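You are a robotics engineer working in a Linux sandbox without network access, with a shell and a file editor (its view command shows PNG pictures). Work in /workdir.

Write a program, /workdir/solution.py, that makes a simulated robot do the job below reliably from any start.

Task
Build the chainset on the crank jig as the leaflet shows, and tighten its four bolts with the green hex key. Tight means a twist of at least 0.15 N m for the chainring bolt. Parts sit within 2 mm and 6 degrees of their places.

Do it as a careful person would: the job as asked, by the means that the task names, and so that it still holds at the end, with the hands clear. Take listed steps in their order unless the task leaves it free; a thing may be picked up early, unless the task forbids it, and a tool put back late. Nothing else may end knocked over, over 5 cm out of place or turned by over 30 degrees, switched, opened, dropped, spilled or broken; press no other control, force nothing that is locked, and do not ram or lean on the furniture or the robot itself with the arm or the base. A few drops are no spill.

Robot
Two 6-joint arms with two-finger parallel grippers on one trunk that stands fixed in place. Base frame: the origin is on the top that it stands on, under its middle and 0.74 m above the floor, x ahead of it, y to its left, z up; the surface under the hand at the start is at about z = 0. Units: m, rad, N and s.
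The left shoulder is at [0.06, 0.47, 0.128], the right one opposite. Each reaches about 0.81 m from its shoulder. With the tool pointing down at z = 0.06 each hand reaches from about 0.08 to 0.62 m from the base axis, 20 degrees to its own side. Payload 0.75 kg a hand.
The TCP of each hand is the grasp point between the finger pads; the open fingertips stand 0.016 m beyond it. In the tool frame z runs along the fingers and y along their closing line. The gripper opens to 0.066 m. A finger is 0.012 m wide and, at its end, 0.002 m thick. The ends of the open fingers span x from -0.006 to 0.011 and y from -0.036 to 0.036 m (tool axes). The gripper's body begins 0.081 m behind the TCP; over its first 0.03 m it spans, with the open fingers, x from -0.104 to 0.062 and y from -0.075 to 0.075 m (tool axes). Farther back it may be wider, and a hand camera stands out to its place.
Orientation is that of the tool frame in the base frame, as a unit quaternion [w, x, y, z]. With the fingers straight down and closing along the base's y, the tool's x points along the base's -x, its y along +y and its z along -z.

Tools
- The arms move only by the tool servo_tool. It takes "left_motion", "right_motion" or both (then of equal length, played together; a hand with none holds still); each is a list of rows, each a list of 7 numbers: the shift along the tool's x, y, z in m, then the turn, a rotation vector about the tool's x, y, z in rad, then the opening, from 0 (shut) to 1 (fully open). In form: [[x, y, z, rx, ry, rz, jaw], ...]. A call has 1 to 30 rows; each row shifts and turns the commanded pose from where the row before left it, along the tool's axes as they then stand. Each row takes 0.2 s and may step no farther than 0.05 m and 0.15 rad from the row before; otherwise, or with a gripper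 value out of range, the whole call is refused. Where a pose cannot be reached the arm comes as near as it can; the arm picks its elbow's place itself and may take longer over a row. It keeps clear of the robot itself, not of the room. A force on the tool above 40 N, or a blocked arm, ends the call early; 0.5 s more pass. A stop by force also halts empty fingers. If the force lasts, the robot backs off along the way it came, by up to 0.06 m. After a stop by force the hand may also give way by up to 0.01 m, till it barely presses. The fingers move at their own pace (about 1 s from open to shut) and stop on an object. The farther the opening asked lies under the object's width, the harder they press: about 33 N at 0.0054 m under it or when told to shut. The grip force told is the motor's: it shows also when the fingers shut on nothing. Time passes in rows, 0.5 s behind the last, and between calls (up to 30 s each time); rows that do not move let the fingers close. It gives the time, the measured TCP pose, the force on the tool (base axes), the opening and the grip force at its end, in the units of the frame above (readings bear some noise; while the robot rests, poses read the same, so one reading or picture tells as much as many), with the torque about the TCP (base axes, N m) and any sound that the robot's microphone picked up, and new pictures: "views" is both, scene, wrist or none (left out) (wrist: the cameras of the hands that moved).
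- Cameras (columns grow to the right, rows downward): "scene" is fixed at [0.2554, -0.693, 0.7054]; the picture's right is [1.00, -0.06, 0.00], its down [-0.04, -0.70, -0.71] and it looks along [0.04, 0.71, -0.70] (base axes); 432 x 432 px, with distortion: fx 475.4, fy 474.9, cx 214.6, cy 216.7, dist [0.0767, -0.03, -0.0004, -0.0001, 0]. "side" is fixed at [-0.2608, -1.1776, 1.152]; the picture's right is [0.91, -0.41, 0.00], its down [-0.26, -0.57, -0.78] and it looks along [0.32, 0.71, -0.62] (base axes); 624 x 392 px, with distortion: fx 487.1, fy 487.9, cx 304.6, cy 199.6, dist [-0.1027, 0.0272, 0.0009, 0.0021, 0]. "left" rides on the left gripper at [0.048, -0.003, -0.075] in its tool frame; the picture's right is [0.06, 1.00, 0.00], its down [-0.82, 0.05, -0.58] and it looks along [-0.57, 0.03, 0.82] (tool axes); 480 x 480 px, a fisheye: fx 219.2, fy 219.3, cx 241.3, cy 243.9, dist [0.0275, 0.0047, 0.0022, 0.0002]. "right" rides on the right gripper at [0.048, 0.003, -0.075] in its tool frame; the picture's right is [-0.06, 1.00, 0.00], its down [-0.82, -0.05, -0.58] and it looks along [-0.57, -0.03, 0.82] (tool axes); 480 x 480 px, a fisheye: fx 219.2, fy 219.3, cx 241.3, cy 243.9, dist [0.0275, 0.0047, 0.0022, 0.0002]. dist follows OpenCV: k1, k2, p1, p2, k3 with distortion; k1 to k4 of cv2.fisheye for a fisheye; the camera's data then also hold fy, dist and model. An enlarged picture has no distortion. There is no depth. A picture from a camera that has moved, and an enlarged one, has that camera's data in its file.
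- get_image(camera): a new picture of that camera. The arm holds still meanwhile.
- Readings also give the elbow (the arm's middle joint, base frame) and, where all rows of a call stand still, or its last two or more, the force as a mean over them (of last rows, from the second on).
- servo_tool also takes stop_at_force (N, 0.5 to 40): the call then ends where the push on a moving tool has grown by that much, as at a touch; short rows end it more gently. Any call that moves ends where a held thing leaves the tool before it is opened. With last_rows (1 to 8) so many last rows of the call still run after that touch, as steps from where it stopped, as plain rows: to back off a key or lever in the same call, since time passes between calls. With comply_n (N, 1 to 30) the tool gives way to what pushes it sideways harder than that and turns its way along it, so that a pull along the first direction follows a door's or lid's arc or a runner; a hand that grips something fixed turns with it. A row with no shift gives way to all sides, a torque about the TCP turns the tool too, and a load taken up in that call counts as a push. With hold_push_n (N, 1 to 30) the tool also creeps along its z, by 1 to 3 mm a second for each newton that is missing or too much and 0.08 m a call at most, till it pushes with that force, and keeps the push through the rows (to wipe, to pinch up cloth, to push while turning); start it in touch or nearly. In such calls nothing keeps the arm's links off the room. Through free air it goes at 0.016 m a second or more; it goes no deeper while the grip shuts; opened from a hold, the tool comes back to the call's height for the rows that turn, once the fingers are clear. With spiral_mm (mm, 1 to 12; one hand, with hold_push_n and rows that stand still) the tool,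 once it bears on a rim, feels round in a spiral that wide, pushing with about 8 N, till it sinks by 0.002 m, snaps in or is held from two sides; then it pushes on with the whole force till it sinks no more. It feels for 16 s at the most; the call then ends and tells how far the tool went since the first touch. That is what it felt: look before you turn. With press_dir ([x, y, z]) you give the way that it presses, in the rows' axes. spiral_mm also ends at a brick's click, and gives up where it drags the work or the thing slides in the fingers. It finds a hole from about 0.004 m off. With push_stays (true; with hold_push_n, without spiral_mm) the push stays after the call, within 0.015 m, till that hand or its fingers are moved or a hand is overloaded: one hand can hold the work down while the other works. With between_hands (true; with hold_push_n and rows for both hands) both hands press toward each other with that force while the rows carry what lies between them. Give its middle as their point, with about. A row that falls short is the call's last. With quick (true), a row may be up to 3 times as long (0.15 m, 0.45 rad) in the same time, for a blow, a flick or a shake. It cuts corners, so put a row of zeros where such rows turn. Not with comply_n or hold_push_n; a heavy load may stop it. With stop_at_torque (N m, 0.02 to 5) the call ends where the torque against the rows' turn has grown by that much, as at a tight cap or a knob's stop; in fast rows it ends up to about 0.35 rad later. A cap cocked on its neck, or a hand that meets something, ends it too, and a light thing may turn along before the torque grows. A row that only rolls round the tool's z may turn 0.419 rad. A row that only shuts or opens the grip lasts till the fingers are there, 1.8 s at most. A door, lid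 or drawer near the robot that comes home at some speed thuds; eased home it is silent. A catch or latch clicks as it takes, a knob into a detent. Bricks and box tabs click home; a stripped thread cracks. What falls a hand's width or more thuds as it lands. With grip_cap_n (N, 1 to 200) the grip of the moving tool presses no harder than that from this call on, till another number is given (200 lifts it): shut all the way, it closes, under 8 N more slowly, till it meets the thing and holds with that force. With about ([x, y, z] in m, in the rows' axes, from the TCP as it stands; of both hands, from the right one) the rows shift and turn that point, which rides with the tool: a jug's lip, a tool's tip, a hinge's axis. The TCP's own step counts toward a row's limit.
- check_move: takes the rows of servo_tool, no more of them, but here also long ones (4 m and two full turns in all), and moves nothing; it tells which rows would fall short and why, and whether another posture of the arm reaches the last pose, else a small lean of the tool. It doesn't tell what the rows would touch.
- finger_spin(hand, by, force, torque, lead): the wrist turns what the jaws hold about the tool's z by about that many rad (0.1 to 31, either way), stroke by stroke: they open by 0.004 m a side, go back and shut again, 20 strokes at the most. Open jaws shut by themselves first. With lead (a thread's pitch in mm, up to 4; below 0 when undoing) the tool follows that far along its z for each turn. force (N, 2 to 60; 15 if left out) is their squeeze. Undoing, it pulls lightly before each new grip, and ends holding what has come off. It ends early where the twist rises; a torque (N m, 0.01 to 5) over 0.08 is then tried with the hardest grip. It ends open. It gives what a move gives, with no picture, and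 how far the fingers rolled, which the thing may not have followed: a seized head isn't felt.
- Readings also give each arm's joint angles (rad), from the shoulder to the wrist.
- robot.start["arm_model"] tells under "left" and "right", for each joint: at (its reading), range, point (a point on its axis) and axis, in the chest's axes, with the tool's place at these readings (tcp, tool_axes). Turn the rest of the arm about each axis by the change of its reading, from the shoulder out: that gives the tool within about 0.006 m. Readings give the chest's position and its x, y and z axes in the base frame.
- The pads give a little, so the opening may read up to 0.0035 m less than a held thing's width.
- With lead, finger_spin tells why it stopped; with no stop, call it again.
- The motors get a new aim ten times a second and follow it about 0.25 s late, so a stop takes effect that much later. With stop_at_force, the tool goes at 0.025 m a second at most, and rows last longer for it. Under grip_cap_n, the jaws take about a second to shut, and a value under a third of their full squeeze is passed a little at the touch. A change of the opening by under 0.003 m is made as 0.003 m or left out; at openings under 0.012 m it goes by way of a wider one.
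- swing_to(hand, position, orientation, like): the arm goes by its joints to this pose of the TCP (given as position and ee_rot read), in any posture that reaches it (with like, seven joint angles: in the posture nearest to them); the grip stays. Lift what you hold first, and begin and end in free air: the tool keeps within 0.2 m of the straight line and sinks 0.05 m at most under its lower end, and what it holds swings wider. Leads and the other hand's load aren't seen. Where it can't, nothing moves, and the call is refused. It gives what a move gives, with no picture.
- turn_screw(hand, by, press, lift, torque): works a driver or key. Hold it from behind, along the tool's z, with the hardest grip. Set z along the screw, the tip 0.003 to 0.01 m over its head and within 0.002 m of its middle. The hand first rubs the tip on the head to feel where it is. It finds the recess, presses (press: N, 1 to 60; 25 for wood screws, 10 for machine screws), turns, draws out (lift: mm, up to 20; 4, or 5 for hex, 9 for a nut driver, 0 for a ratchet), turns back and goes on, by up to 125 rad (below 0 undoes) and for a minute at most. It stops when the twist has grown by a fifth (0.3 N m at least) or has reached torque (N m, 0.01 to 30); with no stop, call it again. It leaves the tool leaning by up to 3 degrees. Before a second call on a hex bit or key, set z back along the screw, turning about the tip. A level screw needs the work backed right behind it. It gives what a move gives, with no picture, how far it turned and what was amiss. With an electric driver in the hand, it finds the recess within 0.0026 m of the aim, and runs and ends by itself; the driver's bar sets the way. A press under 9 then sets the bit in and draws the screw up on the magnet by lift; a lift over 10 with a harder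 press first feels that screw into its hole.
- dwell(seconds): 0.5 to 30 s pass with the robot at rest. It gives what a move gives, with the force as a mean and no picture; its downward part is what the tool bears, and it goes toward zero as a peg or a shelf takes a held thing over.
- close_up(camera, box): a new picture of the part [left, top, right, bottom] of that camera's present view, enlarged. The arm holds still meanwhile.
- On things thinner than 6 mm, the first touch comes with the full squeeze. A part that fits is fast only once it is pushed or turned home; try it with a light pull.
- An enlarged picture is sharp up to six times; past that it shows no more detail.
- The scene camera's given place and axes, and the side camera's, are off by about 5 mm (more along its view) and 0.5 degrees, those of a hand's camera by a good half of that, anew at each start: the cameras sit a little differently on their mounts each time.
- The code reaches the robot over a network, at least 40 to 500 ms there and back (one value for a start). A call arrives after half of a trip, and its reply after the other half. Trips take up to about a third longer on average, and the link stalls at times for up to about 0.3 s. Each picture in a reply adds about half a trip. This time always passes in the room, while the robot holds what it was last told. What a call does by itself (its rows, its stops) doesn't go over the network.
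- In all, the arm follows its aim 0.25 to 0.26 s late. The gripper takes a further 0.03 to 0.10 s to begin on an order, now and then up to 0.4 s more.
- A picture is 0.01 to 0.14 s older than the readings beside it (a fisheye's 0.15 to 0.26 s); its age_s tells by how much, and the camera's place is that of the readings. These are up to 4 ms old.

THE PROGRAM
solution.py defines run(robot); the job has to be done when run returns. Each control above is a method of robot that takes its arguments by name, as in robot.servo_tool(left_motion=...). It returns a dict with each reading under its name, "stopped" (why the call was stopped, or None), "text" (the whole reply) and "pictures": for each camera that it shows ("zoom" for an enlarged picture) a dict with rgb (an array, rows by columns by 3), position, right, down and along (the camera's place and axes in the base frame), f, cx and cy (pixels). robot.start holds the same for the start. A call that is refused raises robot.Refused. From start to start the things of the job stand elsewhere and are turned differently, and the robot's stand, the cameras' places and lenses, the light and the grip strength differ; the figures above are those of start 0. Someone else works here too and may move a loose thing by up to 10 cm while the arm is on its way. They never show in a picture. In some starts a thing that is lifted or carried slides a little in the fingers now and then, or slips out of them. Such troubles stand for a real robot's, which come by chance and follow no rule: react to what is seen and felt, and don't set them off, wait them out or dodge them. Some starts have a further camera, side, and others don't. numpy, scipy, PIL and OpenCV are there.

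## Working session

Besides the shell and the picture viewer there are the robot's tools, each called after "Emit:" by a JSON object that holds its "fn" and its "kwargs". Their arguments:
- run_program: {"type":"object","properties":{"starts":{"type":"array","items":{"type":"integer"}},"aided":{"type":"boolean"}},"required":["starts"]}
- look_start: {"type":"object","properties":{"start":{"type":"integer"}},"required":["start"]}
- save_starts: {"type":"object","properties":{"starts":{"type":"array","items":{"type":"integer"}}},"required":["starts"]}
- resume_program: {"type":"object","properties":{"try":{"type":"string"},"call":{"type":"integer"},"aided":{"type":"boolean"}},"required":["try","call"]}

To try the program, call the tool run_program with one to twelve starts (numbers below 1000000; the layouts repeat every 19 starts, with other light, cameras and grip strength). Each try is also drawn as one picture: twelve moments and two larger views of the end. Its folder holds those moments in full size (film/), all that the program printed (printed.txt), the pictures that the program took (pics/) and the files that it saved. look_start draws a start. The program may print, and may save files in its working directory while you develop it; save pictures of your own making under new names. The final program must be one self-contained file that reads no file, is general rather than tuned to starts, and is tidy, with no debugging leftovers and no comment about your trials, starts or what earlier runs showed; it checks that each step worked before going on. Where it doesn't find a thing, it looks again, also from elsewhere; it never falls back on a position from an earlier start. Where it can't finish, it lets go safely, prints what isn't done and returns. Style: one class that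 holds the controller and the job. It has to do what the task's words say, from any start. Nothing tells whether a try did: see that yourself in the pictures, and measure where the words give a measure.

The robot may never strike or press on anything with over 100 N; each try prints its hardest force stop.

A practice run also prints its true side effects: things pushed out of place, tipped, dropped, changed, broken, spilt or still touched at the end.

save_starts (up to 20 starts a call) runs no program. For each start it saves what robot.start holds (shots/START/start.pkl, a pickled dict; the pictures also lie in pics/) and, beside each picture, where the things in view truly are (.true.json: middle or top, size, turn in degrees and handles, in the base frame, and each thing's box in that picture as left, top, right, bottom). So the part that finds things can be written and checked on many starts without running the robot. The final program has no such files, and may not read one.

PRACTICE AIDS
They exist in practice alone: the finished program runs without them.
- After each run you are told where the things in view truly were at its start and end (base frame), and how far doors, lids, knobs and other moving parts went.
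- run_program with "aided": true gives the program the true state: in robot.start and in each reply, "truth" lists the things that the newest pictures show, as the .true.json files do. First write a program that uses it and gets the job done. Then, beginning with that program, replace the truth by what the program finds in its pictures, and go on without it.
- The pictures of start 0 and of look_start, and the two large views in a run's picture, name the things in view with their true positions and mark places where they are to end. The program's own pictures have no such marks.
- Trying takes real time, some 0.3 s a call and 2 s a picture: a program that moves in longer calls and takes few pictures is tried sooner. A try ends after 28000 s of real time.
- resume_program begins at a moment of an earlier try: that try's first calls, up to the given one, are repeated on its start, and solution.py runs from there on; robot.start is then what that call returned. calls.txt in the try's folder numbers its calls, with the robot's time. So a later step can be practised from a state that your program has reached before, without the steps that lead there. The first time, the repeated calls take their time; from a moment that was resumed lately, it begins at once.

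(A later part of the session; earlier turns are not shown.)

```bash
cd /workdir && cat src/b_parts* src/i_bolts*
```

```text
# ---------------------------------------------------------------- the kit

POST_ANGLES = np.array([45, 135, 225, 315]) * DEG
POSTS = polar(38.0, POST_ANGLES)
CRANK_LENGTH, POST_TOP, SPIDER_TOP = 165.0, 33.0, 16.0
BOARD_TOP, BORE = 12.0, 5.3
BOLT_HEAD, BOLT_SHANK, BOLT_RADIUS = 8.0, 10.0, 6.5
KEY_LENGTH, KEY_HANDLE = 103.0, 19.0
RIMS = {'guard': (61.8, 81.0), 'big': (59.0, 74.7), 'small': (45.5, 58.6)}
LARGE, ROUND = ('crank', *RIMS), ('spacer', 'bolt')
RIM_SPOTS = {'guard': (-20, 0, 20), 'big': (-20, 0, 20), 'small': (-90 / 7, 0, 90 / 7)}

# Places on the board: x runs along it from the guard's end, y toward the leaflet.
JIG_HUB = at(-35, -75, 38)
STANDS = {'crank': at(-75, 100, 20), 'guard': at(-265, 70, 24), 'big': at(225, 75, 24), 'small': at(-225, -96, 24)}
PEGS = [at(195 + 36 * k, -62, 20) for k in range(4)]
KEY_STAND = at(345, -10, 12)
KEY_BLOCK_TOP = 46.8
RACK = np.array([249, -125, 24])
# Heights over the crank's foot; a bolt stands at its own before it is turned, and at BOLT_HOME when it is down.
STACK = {'guard': 16.0, 'big': 23.0, 'spacer': 26.0, 'small': 31.0, 'bolt': 31.0}
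BOLT_HOME, PITCH = 24.2, 1.25


def board_shape():
    rack = [oblong(181.3, 316.7, -136.7, -113.3)] + [circle(4.1, (195 + 36 * k, -125), True) for k in range(4)]
    solids = [prism([oblong(-369.4, 369.4, -159.4, 159.4)], 0, BOARD_TOP, pitch=5, fillet=1.0),
              prism(rack, BOARD_TOP, 23.8),
              prism([oblong(-15.9, 15.9, -15.9, 15.9) + KEY_STAND[:2, 3]], BOARD_TOP, KEY_BLOCK_TOP),
              prism([oblong(-74.85, 154.85, -119.85, -30.15)], BOARD_TOP, 25.5, 'top foot', 3, fillet=0.7)]
    for name, offset, half in (('small', 24.35, 51), ('guard', 34.05, 71), ('big', 31.4, 65.7)):
        solids += [prism([oblong(-half, half, y - 2.8, y + 2.8) + STANDS[name][:2, 3]], BOARD_TOP, 23.6, pitch=3,
                         weight=0.5) for y in (-offset, offset)]
    solids += [prism([oblong(x - 4.5, x + 4.5, -24.8, 24.8) + STANDS['crank'][:2, 3]], BOARD_TOP, 19.8, pitch=3,
                     weight=0.5) for x in (40.1, 135.1)]
    for peg in PEGS:
        solids += [prism([circle(7.18, peg[:2, 3])], BOARD_TOP, 20, weight=0.5),
                   prism([circle(3.62, peg[:2, 3])], 20, 22.7, 'top side', weight=0.3)]
    for x, shoulder in ((0, 14.7), (CRANK_LENGTH, 11.75)):
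        centre = JIG_HUB[:2, 3] + (x, 0)
        solids += [prism([circle(shoulder, centre)], 25.5, 37.9), prism([circle(6.85, centre)], 37.9, 49.6, pitch=1),
                   prism([circle(4.83, centre)], 49.6, 52, 'top', 1)]
    return shape(solids)


def crank_shape():
    pedal = (CRANK_LENGTH, 0)
    solids = [prism([circle(16.6), circle(7.13, hole=True)], 0, 21.1),
              prism([circle(16.6), circle(8.13, hole=True)], 21.1, 21.8, 'top', 1),
              prism([circle(13.3, pedal), circle(7.13, pedal, True)], 0, 12.9),
              prism([mirrored([(12, 12.26), (155, 7.64)])], 1, 11, 'top foot', 3, weight=0.6),
              prism([mirrored([(12, 10.9), (155, 6.3)])], 11, 12, 'top', 3, weight=0.6)]
    for angle, post in zip(POST_ANGLES, POSTS):
        solids += [prism([turned(mirrored([(10, 10.3), (42.6, 8.05), (45.8, 4.9)]), angle)], 8.1, 15.3, 'top foot',
                         weight=0.4),
                   prism([turned(mirrored([(10, 9.4), (42.6, 7.15), (44.9, 4.9)]), angle)], 15.3, SPIDER_TOP, 'top',
                         weight=0.4),
                   prism([circle(4.98, post)], SPIDER_TOP, POST_TOP - 0.5, 'foot side', 1),
                   prism([circle(4.4, post), circle(3.4, post, True)], POST_TOP - 0.5, POST_TOP, 'top', 0.5)]
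    return shape(solids)


def ring_shape(rim, inner, boss=0.0):
    solids = [prism([rim, circle(inner, hole=True, corners=120)], 0, 3, 'top foot', 2)]
    lug = mirrored([(29.5, 4.9), (33.1, 9.5), (inner + 2, 9.5)])
    for angle, post in zip(POST_ANGLES, POSTS):
        solids.append(prism([turned(lug, angle), circle(BORE, post, True)], 0, 3, 'top foot', 0.8))
        if boss:
            solids.append(prism([circle(7.85, post), circle(BORE, post, True)], 3, 3 + boss, 'top', 0.8))
    return shape(solids)


def bolt_shape():
    top = BOLT_SHANK + BOLT_HEAD
    return shape([prism([circle(2.75)], 0, 1.3, 'foot', 0.5, weight=0.7),
                  prism([circle(3.9)], 1.3, BOLT_SHANK, 'foot side', 0.5, fillet=0.6, weight=0.3),
                  prism([circle(BOLT_RADIUS)], BOLT_SHANK, top - 4, 'foot side', 0.5),
                  prism([circle(BOLT_RADIUS), circle(4.5, hole=True)], top - 4, top, 'top side', 0.5, fillet=0.65),
                  prism([circle(5.2), circle(3.65, hole=True)], top - 4, top, 'top', 0.5)],
                 streaks=[(*spot, z) for spot in circle(BOLT_RADIUS, corners=120) for z in np.arange(11, 17.5, 0.8)])


def toothed(count, root, tip):
    along = np.array([0, 0.17, 0.27, 0.43, 0.57, 0.73, 0.83])
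    rise = np.array([0, 0.13, 0.37, 1, 1, 0.37, 0.13])
    angles = (np.arange(count)[:, None] + along).ravel() * 2 * np.pi / count
    return polar(np.tile(root + rise * (tip - root), count), angles)


SHAPES = {
    'board': board_shape(),
    'crank': crank_shape(),
    'guard': ring_shape(circle(80.96, corners=120), 61.7, boss=4),
    'big': ring_shape(toothed(36, 68.88, 75.05), 58.95),
    'small': ring_shape(toothed(28, 52.8, 58.85), 45.5),
    'spacer': shape([prism([circle(8.25), circle(BORE, hole=True)], 0.3, 4.5, 'foot side', 0.7, weight=0.4),
                     prism([circle(8.15), circle(5.8, hole=True)], 4.5, 5, 'top', 0.7)]),
    'bolt': bolt_shape(),
    'key': shape([prism([circle(3.44, corners=6)], 0, 6, 'foot side', 0.25, fillet=0.2),
                  prism([circle(3.44, corners=6)], 6, KEY_LENGTH - KEY_HANDLE, 'side'),
                  prism([rounded(-7.9, 7.9, -34.8, 34.8, 4.5)], KEY_LENGTH - KEY_HANDLE, KEY_LENGTH, fillet=4.5)]),
    'mast': shape([prism([circle(60)], 0, 75, ''), prism([circle(38)], 75, 600, '')]),
    'foot': shape([prism([circle(radius)], 0, top, '') for radius, top in ((105, 25), (75, 80), (55, 170))]),
}
MIDDLES = {'crank': (50, 0, 6), **dict.fromkeys(RIMS, (0, 0, 1.5)), 'spacer': (0, 0, 2.5), 'bolt': (0, 0, 11),
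           'key': (0, 0, 60)}
# How each part can rest on a level surface, and the yaws (in degrees) that tell its looks apart.
RESTS = {'crank': [(at(-50), range(0, 360, 4))],
         **dict.fromkeys(RIMS, [(at(), range(0, 90, 5))]),
         'spacer': [(frame((0, 0, 8.25 * np.sin(tilt * DEG)), EY * tilt * DEG), range(0, 360, 15 if tilt else 360))
                    for tilt in (0, 30, 60, 90)],
         'bolt': [(frame((-11, 0, BOLT_RADIUS), EY * np.pi / 2), range(0, 360, 10)),
                  (frame((-10.4, 0, 2.8), EY * 71 * DEG), range(0, 360, 10)), (frame(18 * EZ, EX * np.pi), [0])],
         'key': [(frame((-60, 0, 3.2), EY * 87 * DEG), range(0, 360, 4))]}


def kind_of(name):
    return name.rstrip('0123456789')


def seats_of(kind, post=None):
    """The poses, alike by the part's symmetry, in which it belongs, each with a cost."""
    if kind not in STACK:
        return [(JIG_HUB if kind == 'crank' else KEY_STAND, 0)]
    if post is None:
        return [(JIG_HUB @ at(z=STACK[kind], yaw=k * np.pi / 2), 0.3 * bool(k)) for k in range(4)]
    return [(JIG_HUB @ at(*POSTS[post], STACK[kind], yaw * DEG), 0) for yaw in range(0, 360, 10)]


def holds(kind, pose):
    """Where a part at this pose can be pinched: point, closing direction, width, depths of the tips, and cost."""
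    if kind in ROUND:
        upright = abs(pose[2, 2]) > 0.93
        ways = [polar(1, a * DEG) for a in range(0, 180, 15)] if upright else [np.cross(EZ, pose[:3, 2])]
        if kind == 'spacer':
            return [(apply(pose, MIDDLES[kind]), way, 16.5, (3.3, 2.3), 0) for way in ways]
        found = [(apply(pose, (0, 0, BOLT_SHANK + up)), way, 13, (5, 3.5), cost)
                 for up, cost in ((4, 0), (0.5, 1.2))[:1 if upright else 2] for way in ways]
        return found + ([] if upright else [(apply(pose, (0, 0, 9)) + aside * unit(ways[0]), pose[:3, 2], 18, (4, 2),
                                             1.5 + abs(aside) / 4) for aside in (0, 2.5, -2.5)])
    if kind == 'crank':
        found = [((x, 0, 6), EY, 22.5, (8, 5.5), abs(x - 56) / 30) for x in (56, 70, 85)]
    else:
        inner, outer = RIMS[kind]
        found = [((*polar((inner + outer) / 2, a * DEG), 1.5), (*polar(1, a * DEG), 0), outer - inner, (4, 2), 0.6)
                 for a in np.ravel(np.arange(0, 360, 90)[:, None] + RIM_SPOTS[kind])]
        if kind != 'small':
            found += [((*polar(45, a), 1.5), (*polar(1, a + np.pi / 2), 0), 19, (4, 2), 0) for a in POST_ANGLES]
    return [(apply(pose, point), pose[:3, :3] @ closing, *rest) for point, closing, *rest in found]


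def grip_of(kind, pose, tool):
    """A part's pose in the tool's frame; a round part is taken as turned with its x axis away from the wrist."""
    if kind == 'spacer' and pose[:3, 2] @ tool[:3, 2] > 0:
        pose = pose @ frame(5 * EZ, EX * np.pi)
    if kind in ROUND:
        pose = pose @ at(yaw=bearing((inv(pose) @ tool)[:2, :3] @ (0.1, 0, 1)))
    return inv(tool) @ pose


    # ------------------------------------------------------------ bolts and key

    def built(self, without):
        """The terrain as it will be with the rings on the crank."""
        places = {**self.places, **{name: seats_of(kind_of(name), post)[0][0] for name, post in ORDER}}
        return terrain([piece(name, pose) for name, pose in places.items() if name != without] + self.fixtures())

    def clear_away(self, name):
        """Takes a bolt one step away from where the rings would shut it in; true once it lies clear."""
        ground, seats = self.built(name), seats_of('bolt', BOLTS[name])
        if self.holder(name):
            return self.lay_down(self.holder(name), self.stopovers(name, seats, ground))
        if name not in self.places:
            return not (name in self.lost and self.search([name]))
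        now, then = ([pick.cost for pick in self.picks(name, g)] + [np.inf] for g in (self.ground([name]), ground))
        return then[0] <= max(now[0], 1.5) or self.take(self.plan(name, self.stopovers(name, seats, ground)))

    def check_height(self, arm, name):
        """Looks at a bolt in its post; gives how far it has yet to go down, and how far it went since the last look."""
        seat = self.places[name]
        pose, score = self.measure(arm, self.look_at(arm, name, seat), name, seat, (0.1, 0.1, 3, 0.01, 0.01, 0.01))
        seen, captive = score > FITS['bolt'].sure, (seat - JIG_HUB)[2, 3] < STACK['bolt'] - 2.5
        if not (seen or captive):
            self.lose(name, seat)
            raise RuntimeError(f'{name} is no longer in its post')
        gone = (seat - pose)[2, 3] * seen
        self.places[name] = at(z=-gone) @ seat
        return (self.places[name] - JIG_HUB)[2, 3] - BOLT_HOME, gone

    def start_bolt(self, name):
        """Sets a bolt in its post and runs it nearly down with the fingers; true once that is done."""
        if not self.advance(name, seats_of('bolt', BOLTS[name])):
            return False
        arm = self.arms['left']
        self.park(self.other(arm))
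        arm.jaw = 24

        def over_head(rise):
            return self.upright(arm, apply(self.places[name], (0, 0, BOLT_SHANK + 2 + TIP_Z + rise)), -2.75)

        self.travel(arm, over_head(22))
        self.check_height(arm, name)
        self.slide(arm, over_head(2), 6)
        for _ in range(14):
            to_go, gone = self.check_height(arm, name)
            down = to_go < (1.3 if gone > 0.3 else 2.5)
            if down:
                break
            turn = min((to_go - 0.7) * 2 * np.pi / PITCH, 5.5)
            self.settle(arm, over_head(0), (0, 0, TIP_Z), (0.9, 1.3, 0.025, 0.15), tries=3)
            self.set_jaw(arm, 10)
            self.sink(arm, over_head(-1.2), 0.3, 1)
            self.twist(arm, turn)
            self.set_jaw(arm, 22)
            self.twist(arm, -turn)
        self.slide(arm, over_head(22), 6)
        return down

    def hand_over(self, giver):
        """Passes the key, upright, between the right hand at its handle's end and the left hand above it."""
        taker, (left, right) = self.other(giver), self.arms.values()
        options, ground, home = [], self.ground(), bearing((self.foot(right) - self.foot(left))[:3, 3])
        for number, (tool, width, cost) in enumerate(pinches('key', np.eye(4), taker is left)):
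            tools = {taker.side: tool, giver.side: inv(giver.grip)}
            if taker is right:
                cost += self.placing(right, inv(tool), width, seats_of('key'), [0], ground).cost
            if tools['left'][:3, 0] @ tools['right'][:3, 3] > 5:
                for x, y, turn in itertools.product(range(-180, 61, 40), (0, 50), (0, 0.3, -0.3, 0.6, -0.6)):
                    key = at(x, y, 100, home + turn - bearing(-tools['right'][:3, 2]))
                    strain = self.strain(left, key @ tools['left'], 45) + sum(
                        self.strain(right, key @ tools['right'] @ at(z=-back), 0) for back in (0, 90))
                    options.append(Record(cost=cost + strain + abs(turn) / 2, arm=taker, name='key', number=number,
                                          key=key, tool=tool, width=width, gap=8, from_top=taker is left))
        pick = min(options, key=lambda option: option.cost)
        self.park(taker)
        self.travel(giver, pick.key @ inv(giver.grip))
        self.check_load(giver, pick.key)
        self.places['key'] = self.tool(giver) @ giver.grip
        pick.tool, taker.jaw = self.places['key'] @ pick.tool, 40
        aside = {'left': at(-80, 0, 45), 'right': frame(90 * way_out(self.tool(right) if giver is right else pick.tool))}
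        self.travel(taker, aside[taker.side] @ pick.tool)
        self.slide(taker, frame(40 * way_out(pick.tool)) @ pick.tool, 15)
        self.pinch(pick)
        giver.held, parting = None, self.tool(giver)
        self.set_jaw(giver, 36)
        self.slide(giver, frame(40 * way_out(parting)) @ parting, 8)
        self.slide(giver, aside[giver.side] @ parting, 15)
        self.park(giver)
        self.measure_grip(taker, taker, self.photo(taker, outline('key', self.tool(taker) @ taker.grip), 20))

    def fetch_key(self):
        """Brings the key one step nearer to the left hand, which alone reaches all four bolts from above."""
        right = self.arms['right']
        if right.held:
            self.hand_over(right)
        elif 'key' in self.places:
            self.take(self.plan('key', seats_of('key')))
        else:
            self.advance('key', seats_of('key'))

    def draw_key(self, name):
        """Eases the key off and draws it out, watching that the chainset does not come up with it."""
        left, right = self.arms.values()
        seat, tip, lowest = self.places[name], left.grip[:3, 3], np.inf

        def bolt_height():
            view = self.photo(right, outline(name, seat), 28)
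            return self.measure(right, view, name, seat, (0.5, 0.5, 3, 0.02, 0.02, 0.01))[0][2, 3]

        for _ in range(8):
            for _ in range(6):
                if left.torque > -0.08:
                    self.twist(left, -0.04 - 0.2 * max(left.torque, 0), tip)
            self.twist(left, 0.06, tip)
            low, lowest = self.tool(left), min(lowest, bolt_height())
            self.slide(left, at(z=9.5) @ low, 1.5, free=False)
            if bolt_height() < lowest + 1.2:
                return self.slide(left, at(z=22) @ low, 4, free=False)
            self.slide(left, at(z=-2) @ low, 2, free=False)
            lowest += 0.3
        raise RuntimeError('the key sticks')

    def tighten(self, name):
        """Sets the key in a bolt and gives it one stroke; true once the bolt is tight."""
        left, right = self.arms.values()
        if not left.held:
            return self.fetch_key()

        def head(rise=0):
            return apply(self.places[name], (0, 0, BOLT_SHANK + BOLT_HEAD + rise))

        def over_head(rise, roll=-2.3):
            return self.upright(left, head(rise), roll, carried=left.grip[:3, 3])

        self.travel(left, over_head(25, 0.6))
        self.stand_by(right, head())
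        self.check_height(right, name)
        left.doubt = np.diag([1.5, 1, 2.5, 0.03, 0.05, 0.01]) ** 2
        for rise, roll in ((25, 0.6), (22, -0.9), (18, -2.3), (5, -2.3)):
            self.slide(left, over_head(rise, roll), 30 if rise > 10 else 6)
            self.check_load(left, frame(head()))
        if norm(left.grip[:2, 3]) > 7:
            return self.hand_over(left)
        if not self.thread(left, over_head(0) @ left.grip, 2, 0.6):
            return False
        self.sink(left, over_head(-7), 0.5, 1)
        while left.torque < TIGHT and left.joints[5] < 2.7:
            self.twist(left, 0.3 if left.torque < 0.15 else 0.1, left.grip[:3, 3])
        tight = left.torque >= TIGHT
        self.draw_key(name)
        return tight

    def put_key_back(self):
        left = self.arms['left']
        return self.hand_over(left) if left.held else self.advance('key', seats_of('key'))
```

```bash
cd /workdir && cat src/c_vision*; cat tools/dry.py; cat /tmp/dsl.py; ls /tmp/*.py | head -50
```

```text
# ---------------------------------------------------------------- pictures

def view_of(picture):
    """A picture with its lens, the place that it is read to have, and its colour gradients."""
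    pose = np.eye(4)
    axes = np.stack([picture[k] for k in ('right', 'down', 'along')], 1)
    pose[:3, :3] = Rotation.from_matrix(axes).as_matrix()
    pose[:3, 3] = np.array(picture['position']) * 1000
    rgb = np.asarray(picture['rgb'])
    smooth = cv2.GaussianBlur(rgb.astype(np.float32), (0, 0), 1.0)
    light = cv2.blur(cv2.dilate(smooth, np.ones((7, 7))), (3, 3)) + np.float32(0.2 * np.percentile(smooth, 75) + 6)
    slopes = [cv2.Scharr(smooth, cv2.CV_32F, *order, scale=1 / 32) / light for order in ((1, 0), (0, 1))]
    grain = np.percentile(np.sqrt((slopes[0] ** 2 + slopes[1] ** 2).mean(2)), 35)
    return Record(rgb=rgb, read=pose, slopes=slopes, faint=0.006 + 2.0 * grain,
                  size=np.array(rgb.shape[1::-1]), centre=np.array([picture['cx'], picture['cy']]),
                  f=np.array([picture['f'], picture.get('fy', picture['f'])]),
                  lens=picture.get('model'), dist=picture.get('dist'))


def project(view, points):
    """Pixels of points given in the camera's frame."""
    if view.lens == 'fisheye':
        off = norm(points[..., :2]) + 1e-9
        angle = np.arctan2(off, points[..., 2])
        bent = angle * np.polyval([*view.dist[3::-1], 1], angle ** 2)
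        return view.centre + view.f * points[..., :2] * (bent / off)[..., None]
    flat = points[..., :2] / np.maximum(points[..., 2:], 1e-3)
    if view.lens == 'radial':
        r2 = np.minimum(np.sum(flat ** 2, -1, keepdims=True), 1.0)
        flat = flat * (1 + view.dist[0] * r2 + view.dist[1] * r2 ** 2)
    return view.centre + view.f * flat


def in_picture(view, points, margin=3):
    pixels = project(view, points)
    ahead = points[..., 2] > (0.45 if view.lens == 'fisheye' else 0.1) * norm(points)
    return ahead & np.all((pixels > margin) & (pixels < view.size - 1 - margin), -1)


def lookup(image, pixels):
    maps = np.asarray(pixels, np.float32)
    return cv2.remap(image, maps[..., 0], maps[..., 1], cv2.INTER_LINEAR, borderMode=cv2.BORDER_CONSTANT)


def piece(name, pose):
    """A named part at a pose; a number at the name's end tells parts of one kind apart."""
    return Record(name=name, shape=SHAPES[kind_of(name)], pose=pose)


def outline(name, pose):
    return apply(pose, SHAPES[kind_of(name)].samples[::4, :3])


def shifted(pieces, motion):
    return [Record(name=p.name, shape=p.shape, pose=motion @ p.pose) for p in pieces]


def hidden_by(pieces, points, margin=0.0):
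    """Which points the pieces hide; all in the camera's frame."""
    hidden = np.zeros(len(points), bool)
    for p in pieces:
        back = inv(p.pose)
        hidden[~hidden] = blocked(p.shape, back[:3, 3], apply(back, (points - margin * unit(points))[~hidden]))
    return hidden


def seen_edges(view, pieces, screens):
    """Point, tangent, weight and piece's number of the edge samples in sight; all in the camera's frame."""
    rows = [np.zeros((0, 8))]
    for k, p in enumerate(pieces):
        samples = edge_samples(p.shape, inv(p.pose)[:3, 3], view.f[0])
        samples = samples[in_picture(view, apply(p.pose, samples[:, :3]))]
        samples = samples[~hidden_by([p], apply(p.pose, samples[:, 6:9]))]
        others = [other for other in pieces + screens if other is not p]
        samples = samples[~hidden_by(others, apply(p.pose, samples[:, 6:9]), 1.2)]
        rows.append(np.c_[apply(p.pose, samples[:, :3]), samples[:, 3:6] @ p.pose[:3, :3].T, samples[:, 9],
                          np.full(len(samples), k)])
    return np.vstack(rows)


def edge_pixels(view, edges, motion, x):
    """Pixels and normals of edge samples moved by `motion(x)`, and the pixels' derivatives by x."""
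    pixels = project(view, apply(motion(x), edges[:, :3]))
    tangents = unit(project(view, apply(motion(x), edges[:, :3] + 0.01 * edges[:, 3:6])) - pixels)
    slopes = [(project(view, apply(motion(x + 1e-3 * step), edges[:, :3])) - pixels) / 1e-3 for step in np.eye(6)]
    return pixels, np.c_[tangents[:, 1], -tangents[:, 0]], np.stack(slopes, -1), edges[:, 6]


def edge_peaks(view, pixels, normals, reach):
    """Offsets along each normal at which the picture has an edge, and how clear each is (0 to 1)."""
    steps = np.arange(-reach - 1, reach + 2)
    tangents = np.c_[-normals[:, 1], normals[:, 0]]
    line = pixels[:, None] + steps[None, :, None] * normals[:, None]
    gx, gy = (sum(lookup(slope, line + side * tangents[:, None]) for side in (-1.2, 0, 1.2)) / 3
              for slope in view.slopes)
    across, along = (np.sqrt(((gx * v[:, :1, None] + gy * v[:, 1:, None]) ** 2).mean(2)) for v in (normals, tangents))
    before, here, after = across[:, :-2], across[:, 1:-1], across[:, 2:]
    offsets = steps[1:-1] + np.clip(0.5 * (after - before) / np.maximum(2 * here - before - after, 1e-9), -0.5, 0.5)
    clear = here ** 2 / (here ** 2 + view.faint ** 2 + 6 * along[:, 1:-1] ** 2)
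    return offsets, np.where((here >= before) & (here > after), clear ** 2, 0)


def rough_fits(view, pixels, normals, slopes, weights, count):
    """Best few values of the unknowns (unit normal priors) by a coarse-to-fine search."""
    pick = np.linspace(0, len(pixels) - 1, min(len(pixels), 260)).astype(int)
    pixels, normals, slopes, weights = pixels[pick], normals[pick], slopes[pick], weights[pick]
    _, spread, modes = np.linalg.svd(slopes.reshape(-1, slopes.shape[2]) / np.sqrt(len(pick)), full_matrices=False)
    moves = slopes @ modes.T
    gx, gy = view.slopes
    xx, yy, xy = (gx * gx).mean(2), (gy * gy).mean(2), (gx * gy).mean(2)
    field = np.dstack([xx - yy, 2 * xy]) / (xx + yy + 4 * view.faint ** 2)[..., None]
    doubled = np.c_[normals[:, 0] ** 2 - normals[:, 1] ** 2, 2 * normals[:, 0] * normals[:, 1]]
    doubled *= (weights / weights.sum())[:, None]
    step = 2.0
    while np.prod(2 * np.floor(3 * spread / step) + 1) > 6000:
        step *= 1.25
    spans = [np.arange(-n, n + 1) * step / s for s, n in zip(spread + 1e-9, np.floor(3 * spread / step))]
    tries = np.array(list(itertools.product(*spans)))
    while True:
        tries = tries[norm(tries) < 4.5]
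        blurred = cv2.GaussianBlur(field.astype(np.float32), (0, 0), 0.5 * step)
        spots = pixels + np.einsum('nij,tj->tni', moves, tries, optimize=True)
        scores = np.einsum('tni,ni->t', lookup(blurred, spots), doubled)
        order = np.argsort(-scores * np.exp(-0.012 * np.sum(tries ** 2, 1)))[:400]
        best = []
        for k in order:
            if len(best) < 14 and all(norm((tries[k] - b) * spread) > 1.2 * step for b in best):
                best.append(tries[k])
        if step <= 2.0:
            return [b @ modes for b in best[:count]]
        step = max(step / 1.8, 2.0)
        spans = [[-step / s, 0, step / s] if 3 * s > step and k < 5 else [0] for k, s in enumerate(spread)]
        tries = (np.array(best)[:, None] + np.array(list(itertools.product(*spans)))).reshape(-1, len(spread))


def polish(view, pixels, normals, slopes, weights, x, widths):
    """Draws edge samples, linearised at `x`, to the picture's edges."""
    rows = np.einsum('ni,nij->nj', normals, slopes)
    offsets, clear = edge_peaks(view, pixels, normals, int(2.5 * widths[0]) + 2)
    share = weights / (1 + weights.sum() / 120)
    guess = x
    for width in widths:
        near = clear * np.exp(-0.5 * ((offsets - (rows @ (guess - x))[:, None]) / width) ** 2)
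        total = near.sum(1)
        aim = (near * offsets).sum(1) / (total + 1e-12)
        trust = share * total / (total + 0.15) / (0.35 * width + 0.25) ** 2
        information = rows.T @ (rows * trust[:, None]) + np.eye(len(x))
        guess = np.linalg.solve(information, rows.T @ (trust * (aim + rows @ x)))
    near = clear * np.exp(-0.5 * ((offsets - (rows @ (guess - x))[:, None]) / 1.2) ** 2)
    return guess, information, near.max(1)


def match(view, pieces, screens, pivot, prior):
    """Moves the pieces, as one body, till their edges lie on the picture's.

    Poses are in the camera's frame; `prior` is the covariance of the shift and turn in the pivot's frame.
    The result holds that step, its covariance, the motion, and the share of the edges that were met.
    """
    root = np.linalg.cholesky(prior)

    def motion(x):
        return pivot @ nudge(root @ x) @ inv(pivot)

    x = np.zeros(6)
    for stage, widths in enumerate(((3, 2.5, 2, 1.6, 1.3), (2, 1.6, 1.3, 1, 1), (1.2, 1, 0.8, 0.8, 0.8))):
        edges = seen_edges(view, shifted(pieces, motion(x)), screens)
        if len(edges) < 12:
            return Record(step=np.zeros(6), cov=prior, motion=np.eye(4), score=0.0, count=0, strain=0.0, scores={})
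        back = inv(motion(x))
        edges[:, :3], edges[:, 3:6] = apply(back, edges[:, :3]), edges[:, 3:6] @ back[:3, :3].T
        starts = [x] if stage else rough_fits(view, *edge_pixels(view, edges, motion, x), 6) + [x]
        trials = [polish(view, *edge_pixels(view, edges, motion, start), start, widths) for start in starts]
        x, information, hits = max(trials, key=lambda t: (t[2] @ edges[:, 6]) * np.exp(-0.004 * t[0] @ t[0]))
    owned = {p.name: edges[:, 7] == k for k, p in enumerate(pieces)}
    return Record(step=root @ x, cov=root @ np.linalg.inv(information) @ root.T, motion=motion(x), count=len(edges),
                  score=np.average(hits, weights=edges[:, 6]), strain=norm(x),
                  scores={name: hits[own].mean() for name, own in owned.items() if own.sum() > 10})


def evidence(found, prior):
    """What a match tells apart from its prior: a step, and a cautious covariance."""
    firmness = np.linalg.inv(found.cov) - 0.97 * np.linalg.inv(prior)
    return np.linalg.solve(firmness, np.linalg.solve(found.cov, found.step)), 4 * np.linalg.inv(firmness)


def edge_field(view, pixels, shown):
    """Across which way (as a doubled angle) the colours change, in a picture that is laid out on a grid."""
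    spacing = np.median(norm(np.array(np.gradient(pixels, axis=(0, 1)))).min(0)[shown])
    tones = np.log(lookup(cv2.GaussianBlur(view.rgb.astype(np.float32), (0, 0), max(0.8, 0.45 * spacing)), pixels) + 12)
    tones = 3 * tones - 2 * tones.mean(2, keepdims=True)
    east, north = (cv2.Scharr(tones, cv2.CV_32F, *order, scale=1 / 32) for order in ((1, 0), (0, 1)))
    clear = cv2.erode(shown.astype(np.float32), np.ones((5, 5))) / ((east ** 2 + north ** 2).mean(2) + 0.015 ** 2)
    return [cv2.GaussianBlur(part.mean(2) * clear, (0, 0), 0.6) for part in (east ** 2 - north ** 2, 2 * east * north)]


def edge_pattern(pieces, sight, focal, cell):
    """The edge field that pieces about the origin would leave on the plane z = 0 when seen from `sight`."""
    rows = []
    for p in pieces:
        eye, streaks = apply(inv(p.pose), sight), p.shape.streaks
        streaks = streaks[unit(streaks * (1, 1, 0)) @ unit(eye) > 0.4]
        samples = edge_samples(p.shape, eye, focal)
        samples = samples[~blocked(p.shape, eye, samples[:, 6:9])]
        rows += [np.c_[apply(p.pose, streaks), np.tile([*p.pose[:3, 2], 0.4], (len(streaks), 1))],
                 np.c_[apply(p.pose, samples[:, :3]), samples[:, 3:6] @ p.pose[:3, :3].T, np.ones(len(samples))]]
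    rows = np.vstack(rows)
    spots, tangents = ((v - v[:, 2:] * sight / sight[2])[:, :2] for v in (rows[:, :3], rows[:, 3:6]))
    spots = np.rint(spots / cell).astype(int)
    half = np.abs(spots).max()
    pattern = np.zeros((2 * half + 1, 2 * half + 1, 2), np.float32)
    pattern[spots[:, 1] + half, spots[:, 0] + half] = -polar(rows[:, 6], 2 * bearing(tangents.T))
    return pattern / norm(pattern).sum()


def level_grid(middle, span, cell):
    ticks = np.arange(-span, span + cell, cell)
    return np.dstack([*np.meshgrid(ticks, ticks), np.zeros((len(ticks),) * 2)]) + middle


def sweep(view, camera, pieces, screens, grid, poses, count):
    """Likely places of a group of pieces that has one of the poses, shifted to anywhere on a level grid.

    `camera` and the screens are in the grid's frame. Gives the best few (score, pose).
    """
    seen = apply(inv(camera), grid)
    middle, cell, coarse = grid.mean((0, 1)), grid[0, 1, 0] - grid[0, 0, 0], seen[::2, ::2]
    covered = hidden_by(shifted(screens, inv(camera)), coarse.reshape(-1, 3)).reshape(coarse.shape[:2])
    shown = in_picture(view, seen) & (cv2.resize(covered.astype(np.uint8), seen.shape[:2]) == 0)
    if not shown.any():
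        return []
    field, peaks = edge_field(view, project(view, seen), shown), []
    for pose in poses:
        pattern = edge_pattern(shifted(pieces, at(z=-middle[2]) @ pose), camera[:3, 3] - middle, view.f[0], cell)
        scores = sum(cv2.filter2D(field[k], -1, pattern[..., k], borderType=cv2.BORDER_CONSTANT) for k in (0, 1))
        tops = np.argwhere((scores == cv2.dilate(scores, np.ones((7, 7)))) & (scores > 0.5 * scores.max()))
        tops = sorted(tops, key=lambda top: -scores[top[0], top[1]])[:count]
        peaks += [(scores[row, col], at(*grid[row, col, :2]) @ pose) for row, col in tops]
    best = []
    for score, pose in sorted(peaks, key=lambda peak: -peak[0]):
        if len(best) < count and all(norm((pose - other)[:2, 3]) > 8 * cell for _, other in best):
            best.append((score, pose))
    return best


def specks(view, seen, heights, shown):
    """Small things that stand out from the surface that they lie on, as (row, column), the clearest first.

    `seen` is a level grid of points on the bench's surfaces (in the camera's frame), of which `shown` are in sight.
    """
    colours = np.log(lookup(cv2.GaussianBlur(view.rgb.astype(np.float32), (0, 0), 1), project(view, seen)) + 12)
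    scores = np.zeros(heights.shape, np.float32)
    for level in np.unique(heights[shown]):
        own = cv2.erode((shown & (heights == level)).astype(np.float32), np.ones((3, 3)), iterations=2)
        if own.sum() < 150:
            continue

        def around(values, weights, width):
            blurred = cv2.GaussianBlur(np.dstack([values, np.ones_like(own)]) * weights[..., None], (0, 0), width)
            return blurred[..., :-1] / (blurred[..., -1:] + 1e-5)

        odd = np.zeros_like(own)
        for _ in range(2):
            change = colours - around(colours, own * (1.02 - odd) ** 2, 7)
            light = change.mean(2)
            odd = (norm(change - light[..., None]) / 0.06) ** 2 + np.where(light > 0, light / 0.15, light / 0.6) ** 2
            odd = own * odd / (1 + odd)
        scores += own * (odd - around(odd, own, 10)[..., 0])
    scores = cv2.GaussianBlur(scores, (0, 0), 2.5)
    tops = np.argwhere((scores == cv2.dilate(scores, np.ones((15, 15)))) & (scores > 0.14))
    return sorted(tops, key=lambda top: -scores[top[0], top[1]])


# kinematic dry run with perfect senses
exec(open('/workdir/tools/rep.py').read())
def lead(j,w): return np.zeros(6)
K=ChainsetBuilder
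K.note=lambda s,r: r
_init=K.__init__
def init(s,robot):
    _init(s,robot)
    for h,a in s.arms.items(): a.joints=read_joints(robot.start,h); a.opening=66; a.torque=a.push=0; a.width=None
K.__init__=init
WARN=[]
def segs(c,arm):
    L=[l[:3,3] for l in c.links(arm,arm.joints)]; P=[L[1],L[2],L[3],L[3]+(L[6]-L[3])*.5]
    return np.vstack([np.linspace(a,b,12) for a,b in zip(P,P[1:])])
def play(c,arm,aims,rest=1):
    arm.watching=False; g=c.ground(['key'] if any(a.held=='key' for a in c.arms.values()) else [])[0]; by=callers(7); CALLS[0]+=1; CLOCK[0]+=.9+.2*(rest+len(aims)); worst={}
    for q in aims:
        if np.abs(q-arm.joints).max()>.45: worst['jump']=-np.abs(q-arm.joints).max()
        arm.joints=np.array(q); t=c.tool(arm); o=c.other(arm)
        for k,v in dict(body=headroom(g,apply(t,HAND_POINTS))-3,fing=headroom(g,apply(t,finger_points(round(max(arm.opening,arm.jaw)))))+(7.5 if 'thread' in by or 'start_bolt' in by and arm.jaw<11 and not arm.held else 1),
            hands=hands_apart(t,c.tool(o))-(3 if 'hand_over' in by else 35),links=cdist(segs(c,arm),np.vstack([segs(c,o),apply(c.tool(o),HAND_POINTS)])).min()-80,
            mast=norm(segs(c,arm)[:,:2]-c.base[:2,3]).min()-70,lee=leeway(arm.side,arm.joints),linkg=headroom(g,segs(c,arm)[12:])-35).items():
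            if v<0: worst[k]=min(worst.get(k,0),v)
    arm.command=forward(arm.side,arm.joints)
    if not arm.held: arm.opening=arm.jaw
    if arm.jaw<11: arm.opening=(arm.width or 13)-1
    if worst: say('WARN',arm.side,str({k:round(float(v),2) for k,v in worst.items()}),by); WARN.append(LINES[-1])
K.play=play
_pinch=K.pinch
def pinch(c,p): p.arm.width=p.width; _pinch(c,p)
K.pinch=pinch
def photo(c,arm,points,pad):
    s=c.sees(arm,c.tool(arm),np.atleast_2d(points),30).mean()
    if s<.25: say('WARN blind',arm.side,float(s),callers(5)); WARN.append(LINES[-1])
K.photo=photo
K.take_bearings=K.measure_grip=lambda *a,**k:None
K.study_fingers=K.find_board=lambda *a:True
K.measure=lambda c,arm,v,name,guess,spread:(guess,1.)
K.identify=lambda c,arm,v,name,p,span:(c.places[name],1.)
def search(c,names):
    for n in names:
        p=c.truebolts.pop() if c.truebolts else at(*c.lost[n][:2],12,1.)@RESTS[kind_of(n)][0][0]; c.hover(apply(p,MIDDLES['bolt']),280); c.hover(apply(p,MIDDLES['bolt']),190); c.places[n]=p
    return True
K.search=search
def swing(c):
    for h,a in c.arms.items(): a.joints=backward(h,PARKED[h]); a.command=PARKED[h]
K.swing_aside=swing
_twist=K.twist
def twist(c,arm,by,point=(0,0,0)):
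    _twist(c,arm,by,point)
    if arm.held: arm.torque=max(0,arm.torque+by*.5) if by>0 else 0
    elif by>0:
        n=min(c.seated&set(BOLTS),key=lambda n:norm((c.places[n]-c.tool(arm))[:2,3])); c.places[n]=at(z=-by*PITCH/2/np.pi)@c.places[n]
K.twist=twist
exec(open('/workdir/tools/log.py').read())
def checkpoint(c,tag): say('CHECKPOINT',tag)
def true_poses(s,rng=None):
    out=[]
    for p,yaw,tilt in bolts_of(s):
        lv=12 if p[2]>14 else 0
        out.append(at(*p[:2],lv,rng.uniform(0,6.28))@RESTS['bolt'][2 if tilt>150 else 1 if tilt<80 else 0][0])
    while len(out)<4: out.append(at(140+30*len(out),-20,12,1.)@RESTS['bolt'][0][0])
    return out
if __name__=='__main__':
  import collections
  for s in map(int,sys.argv[1:]):
    LINES.clear(); WARN.clear(); LOG.clear(); CALLS[0]=0; CLOCK[0]=0; DEPTH[0]=0; t=time.time()
    c=offline(s%19); c.robot.last=collections.defaultdict(float); c.robot.Refused=KeyboardInterrupt; c.truebolts=true_poses(s,np.random.default_rng(s))
    try: c.build()
    except Exception: traceback.print_exc(limit=-4)
    open(f'/tmp/dry{s}.txt','w').write('\n'.join(LINES)); print('==',s,'calls',CALLS[0],'clock %.0f cpu %.0f'%(CLOCK[0],time.time()-t),'laydowns',sum('>lay_down' in l for l in LINES))
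    for l in ([l for l in LINES if 'MISHAP' in l][:3]+WARN[:6]): print('   ',' '.join(l.split())[:200])
    print('    warns',len(WARN),flush=True)
exec(open('/workdir/tools/rep.py').read())
DS=[o for f in sorted(glob.glob('/tmp/ds?.pkl')) for o in pickle.load(open(f,'rb'))]
def setup(o):
    c,arm=state(o['l']); v=pic_view(o['l']); m=o['tb']
    if m:
        camera=c.camera(arm); sl=c.foresee(arm,arm.joints)[1]; arm.blur=2*(sl@c.error_cov@sl.T+SLACK)
        if m['score']>=.3 and m['count']>=40:
            arm.trim=inv(c.links(arm,arm.joints)[-1])@camera@inv(m['motion'])@inv(c.eye(arm)); arm.blur=np.linalg.inv(np.linalg.inv(4*m['cov'])+np.linalg.inv(arm.blur))
    return c,arm,v
def err(o,pose):
    p,y,t=o['true']; ax=np.r_[polar(np.sin(t*DEG),(y+90)*DEG),np.cos(t*DEG)]
    return np.arccos(np.clip(ax@pose[:3,2],-1,1))/DEG
/tmp/a.py
/tmp/b.py
/tmp/d2.py
/tmp/d3.py
/tmp/d3a.py
/tmp/d4.py
/tmp/ds.py
/tmp/dsl.py
/tmp/e.py
/tmp/e1.py
/tmp/e2.py
/tmp/e3.py
/tmp/e4.py
/tmp/e5.py
/tmp/g.py
/tmp/p.py
/tmp/pr.py
/tmp/q.py
/tmp/src.py
/tmp/t.py
```

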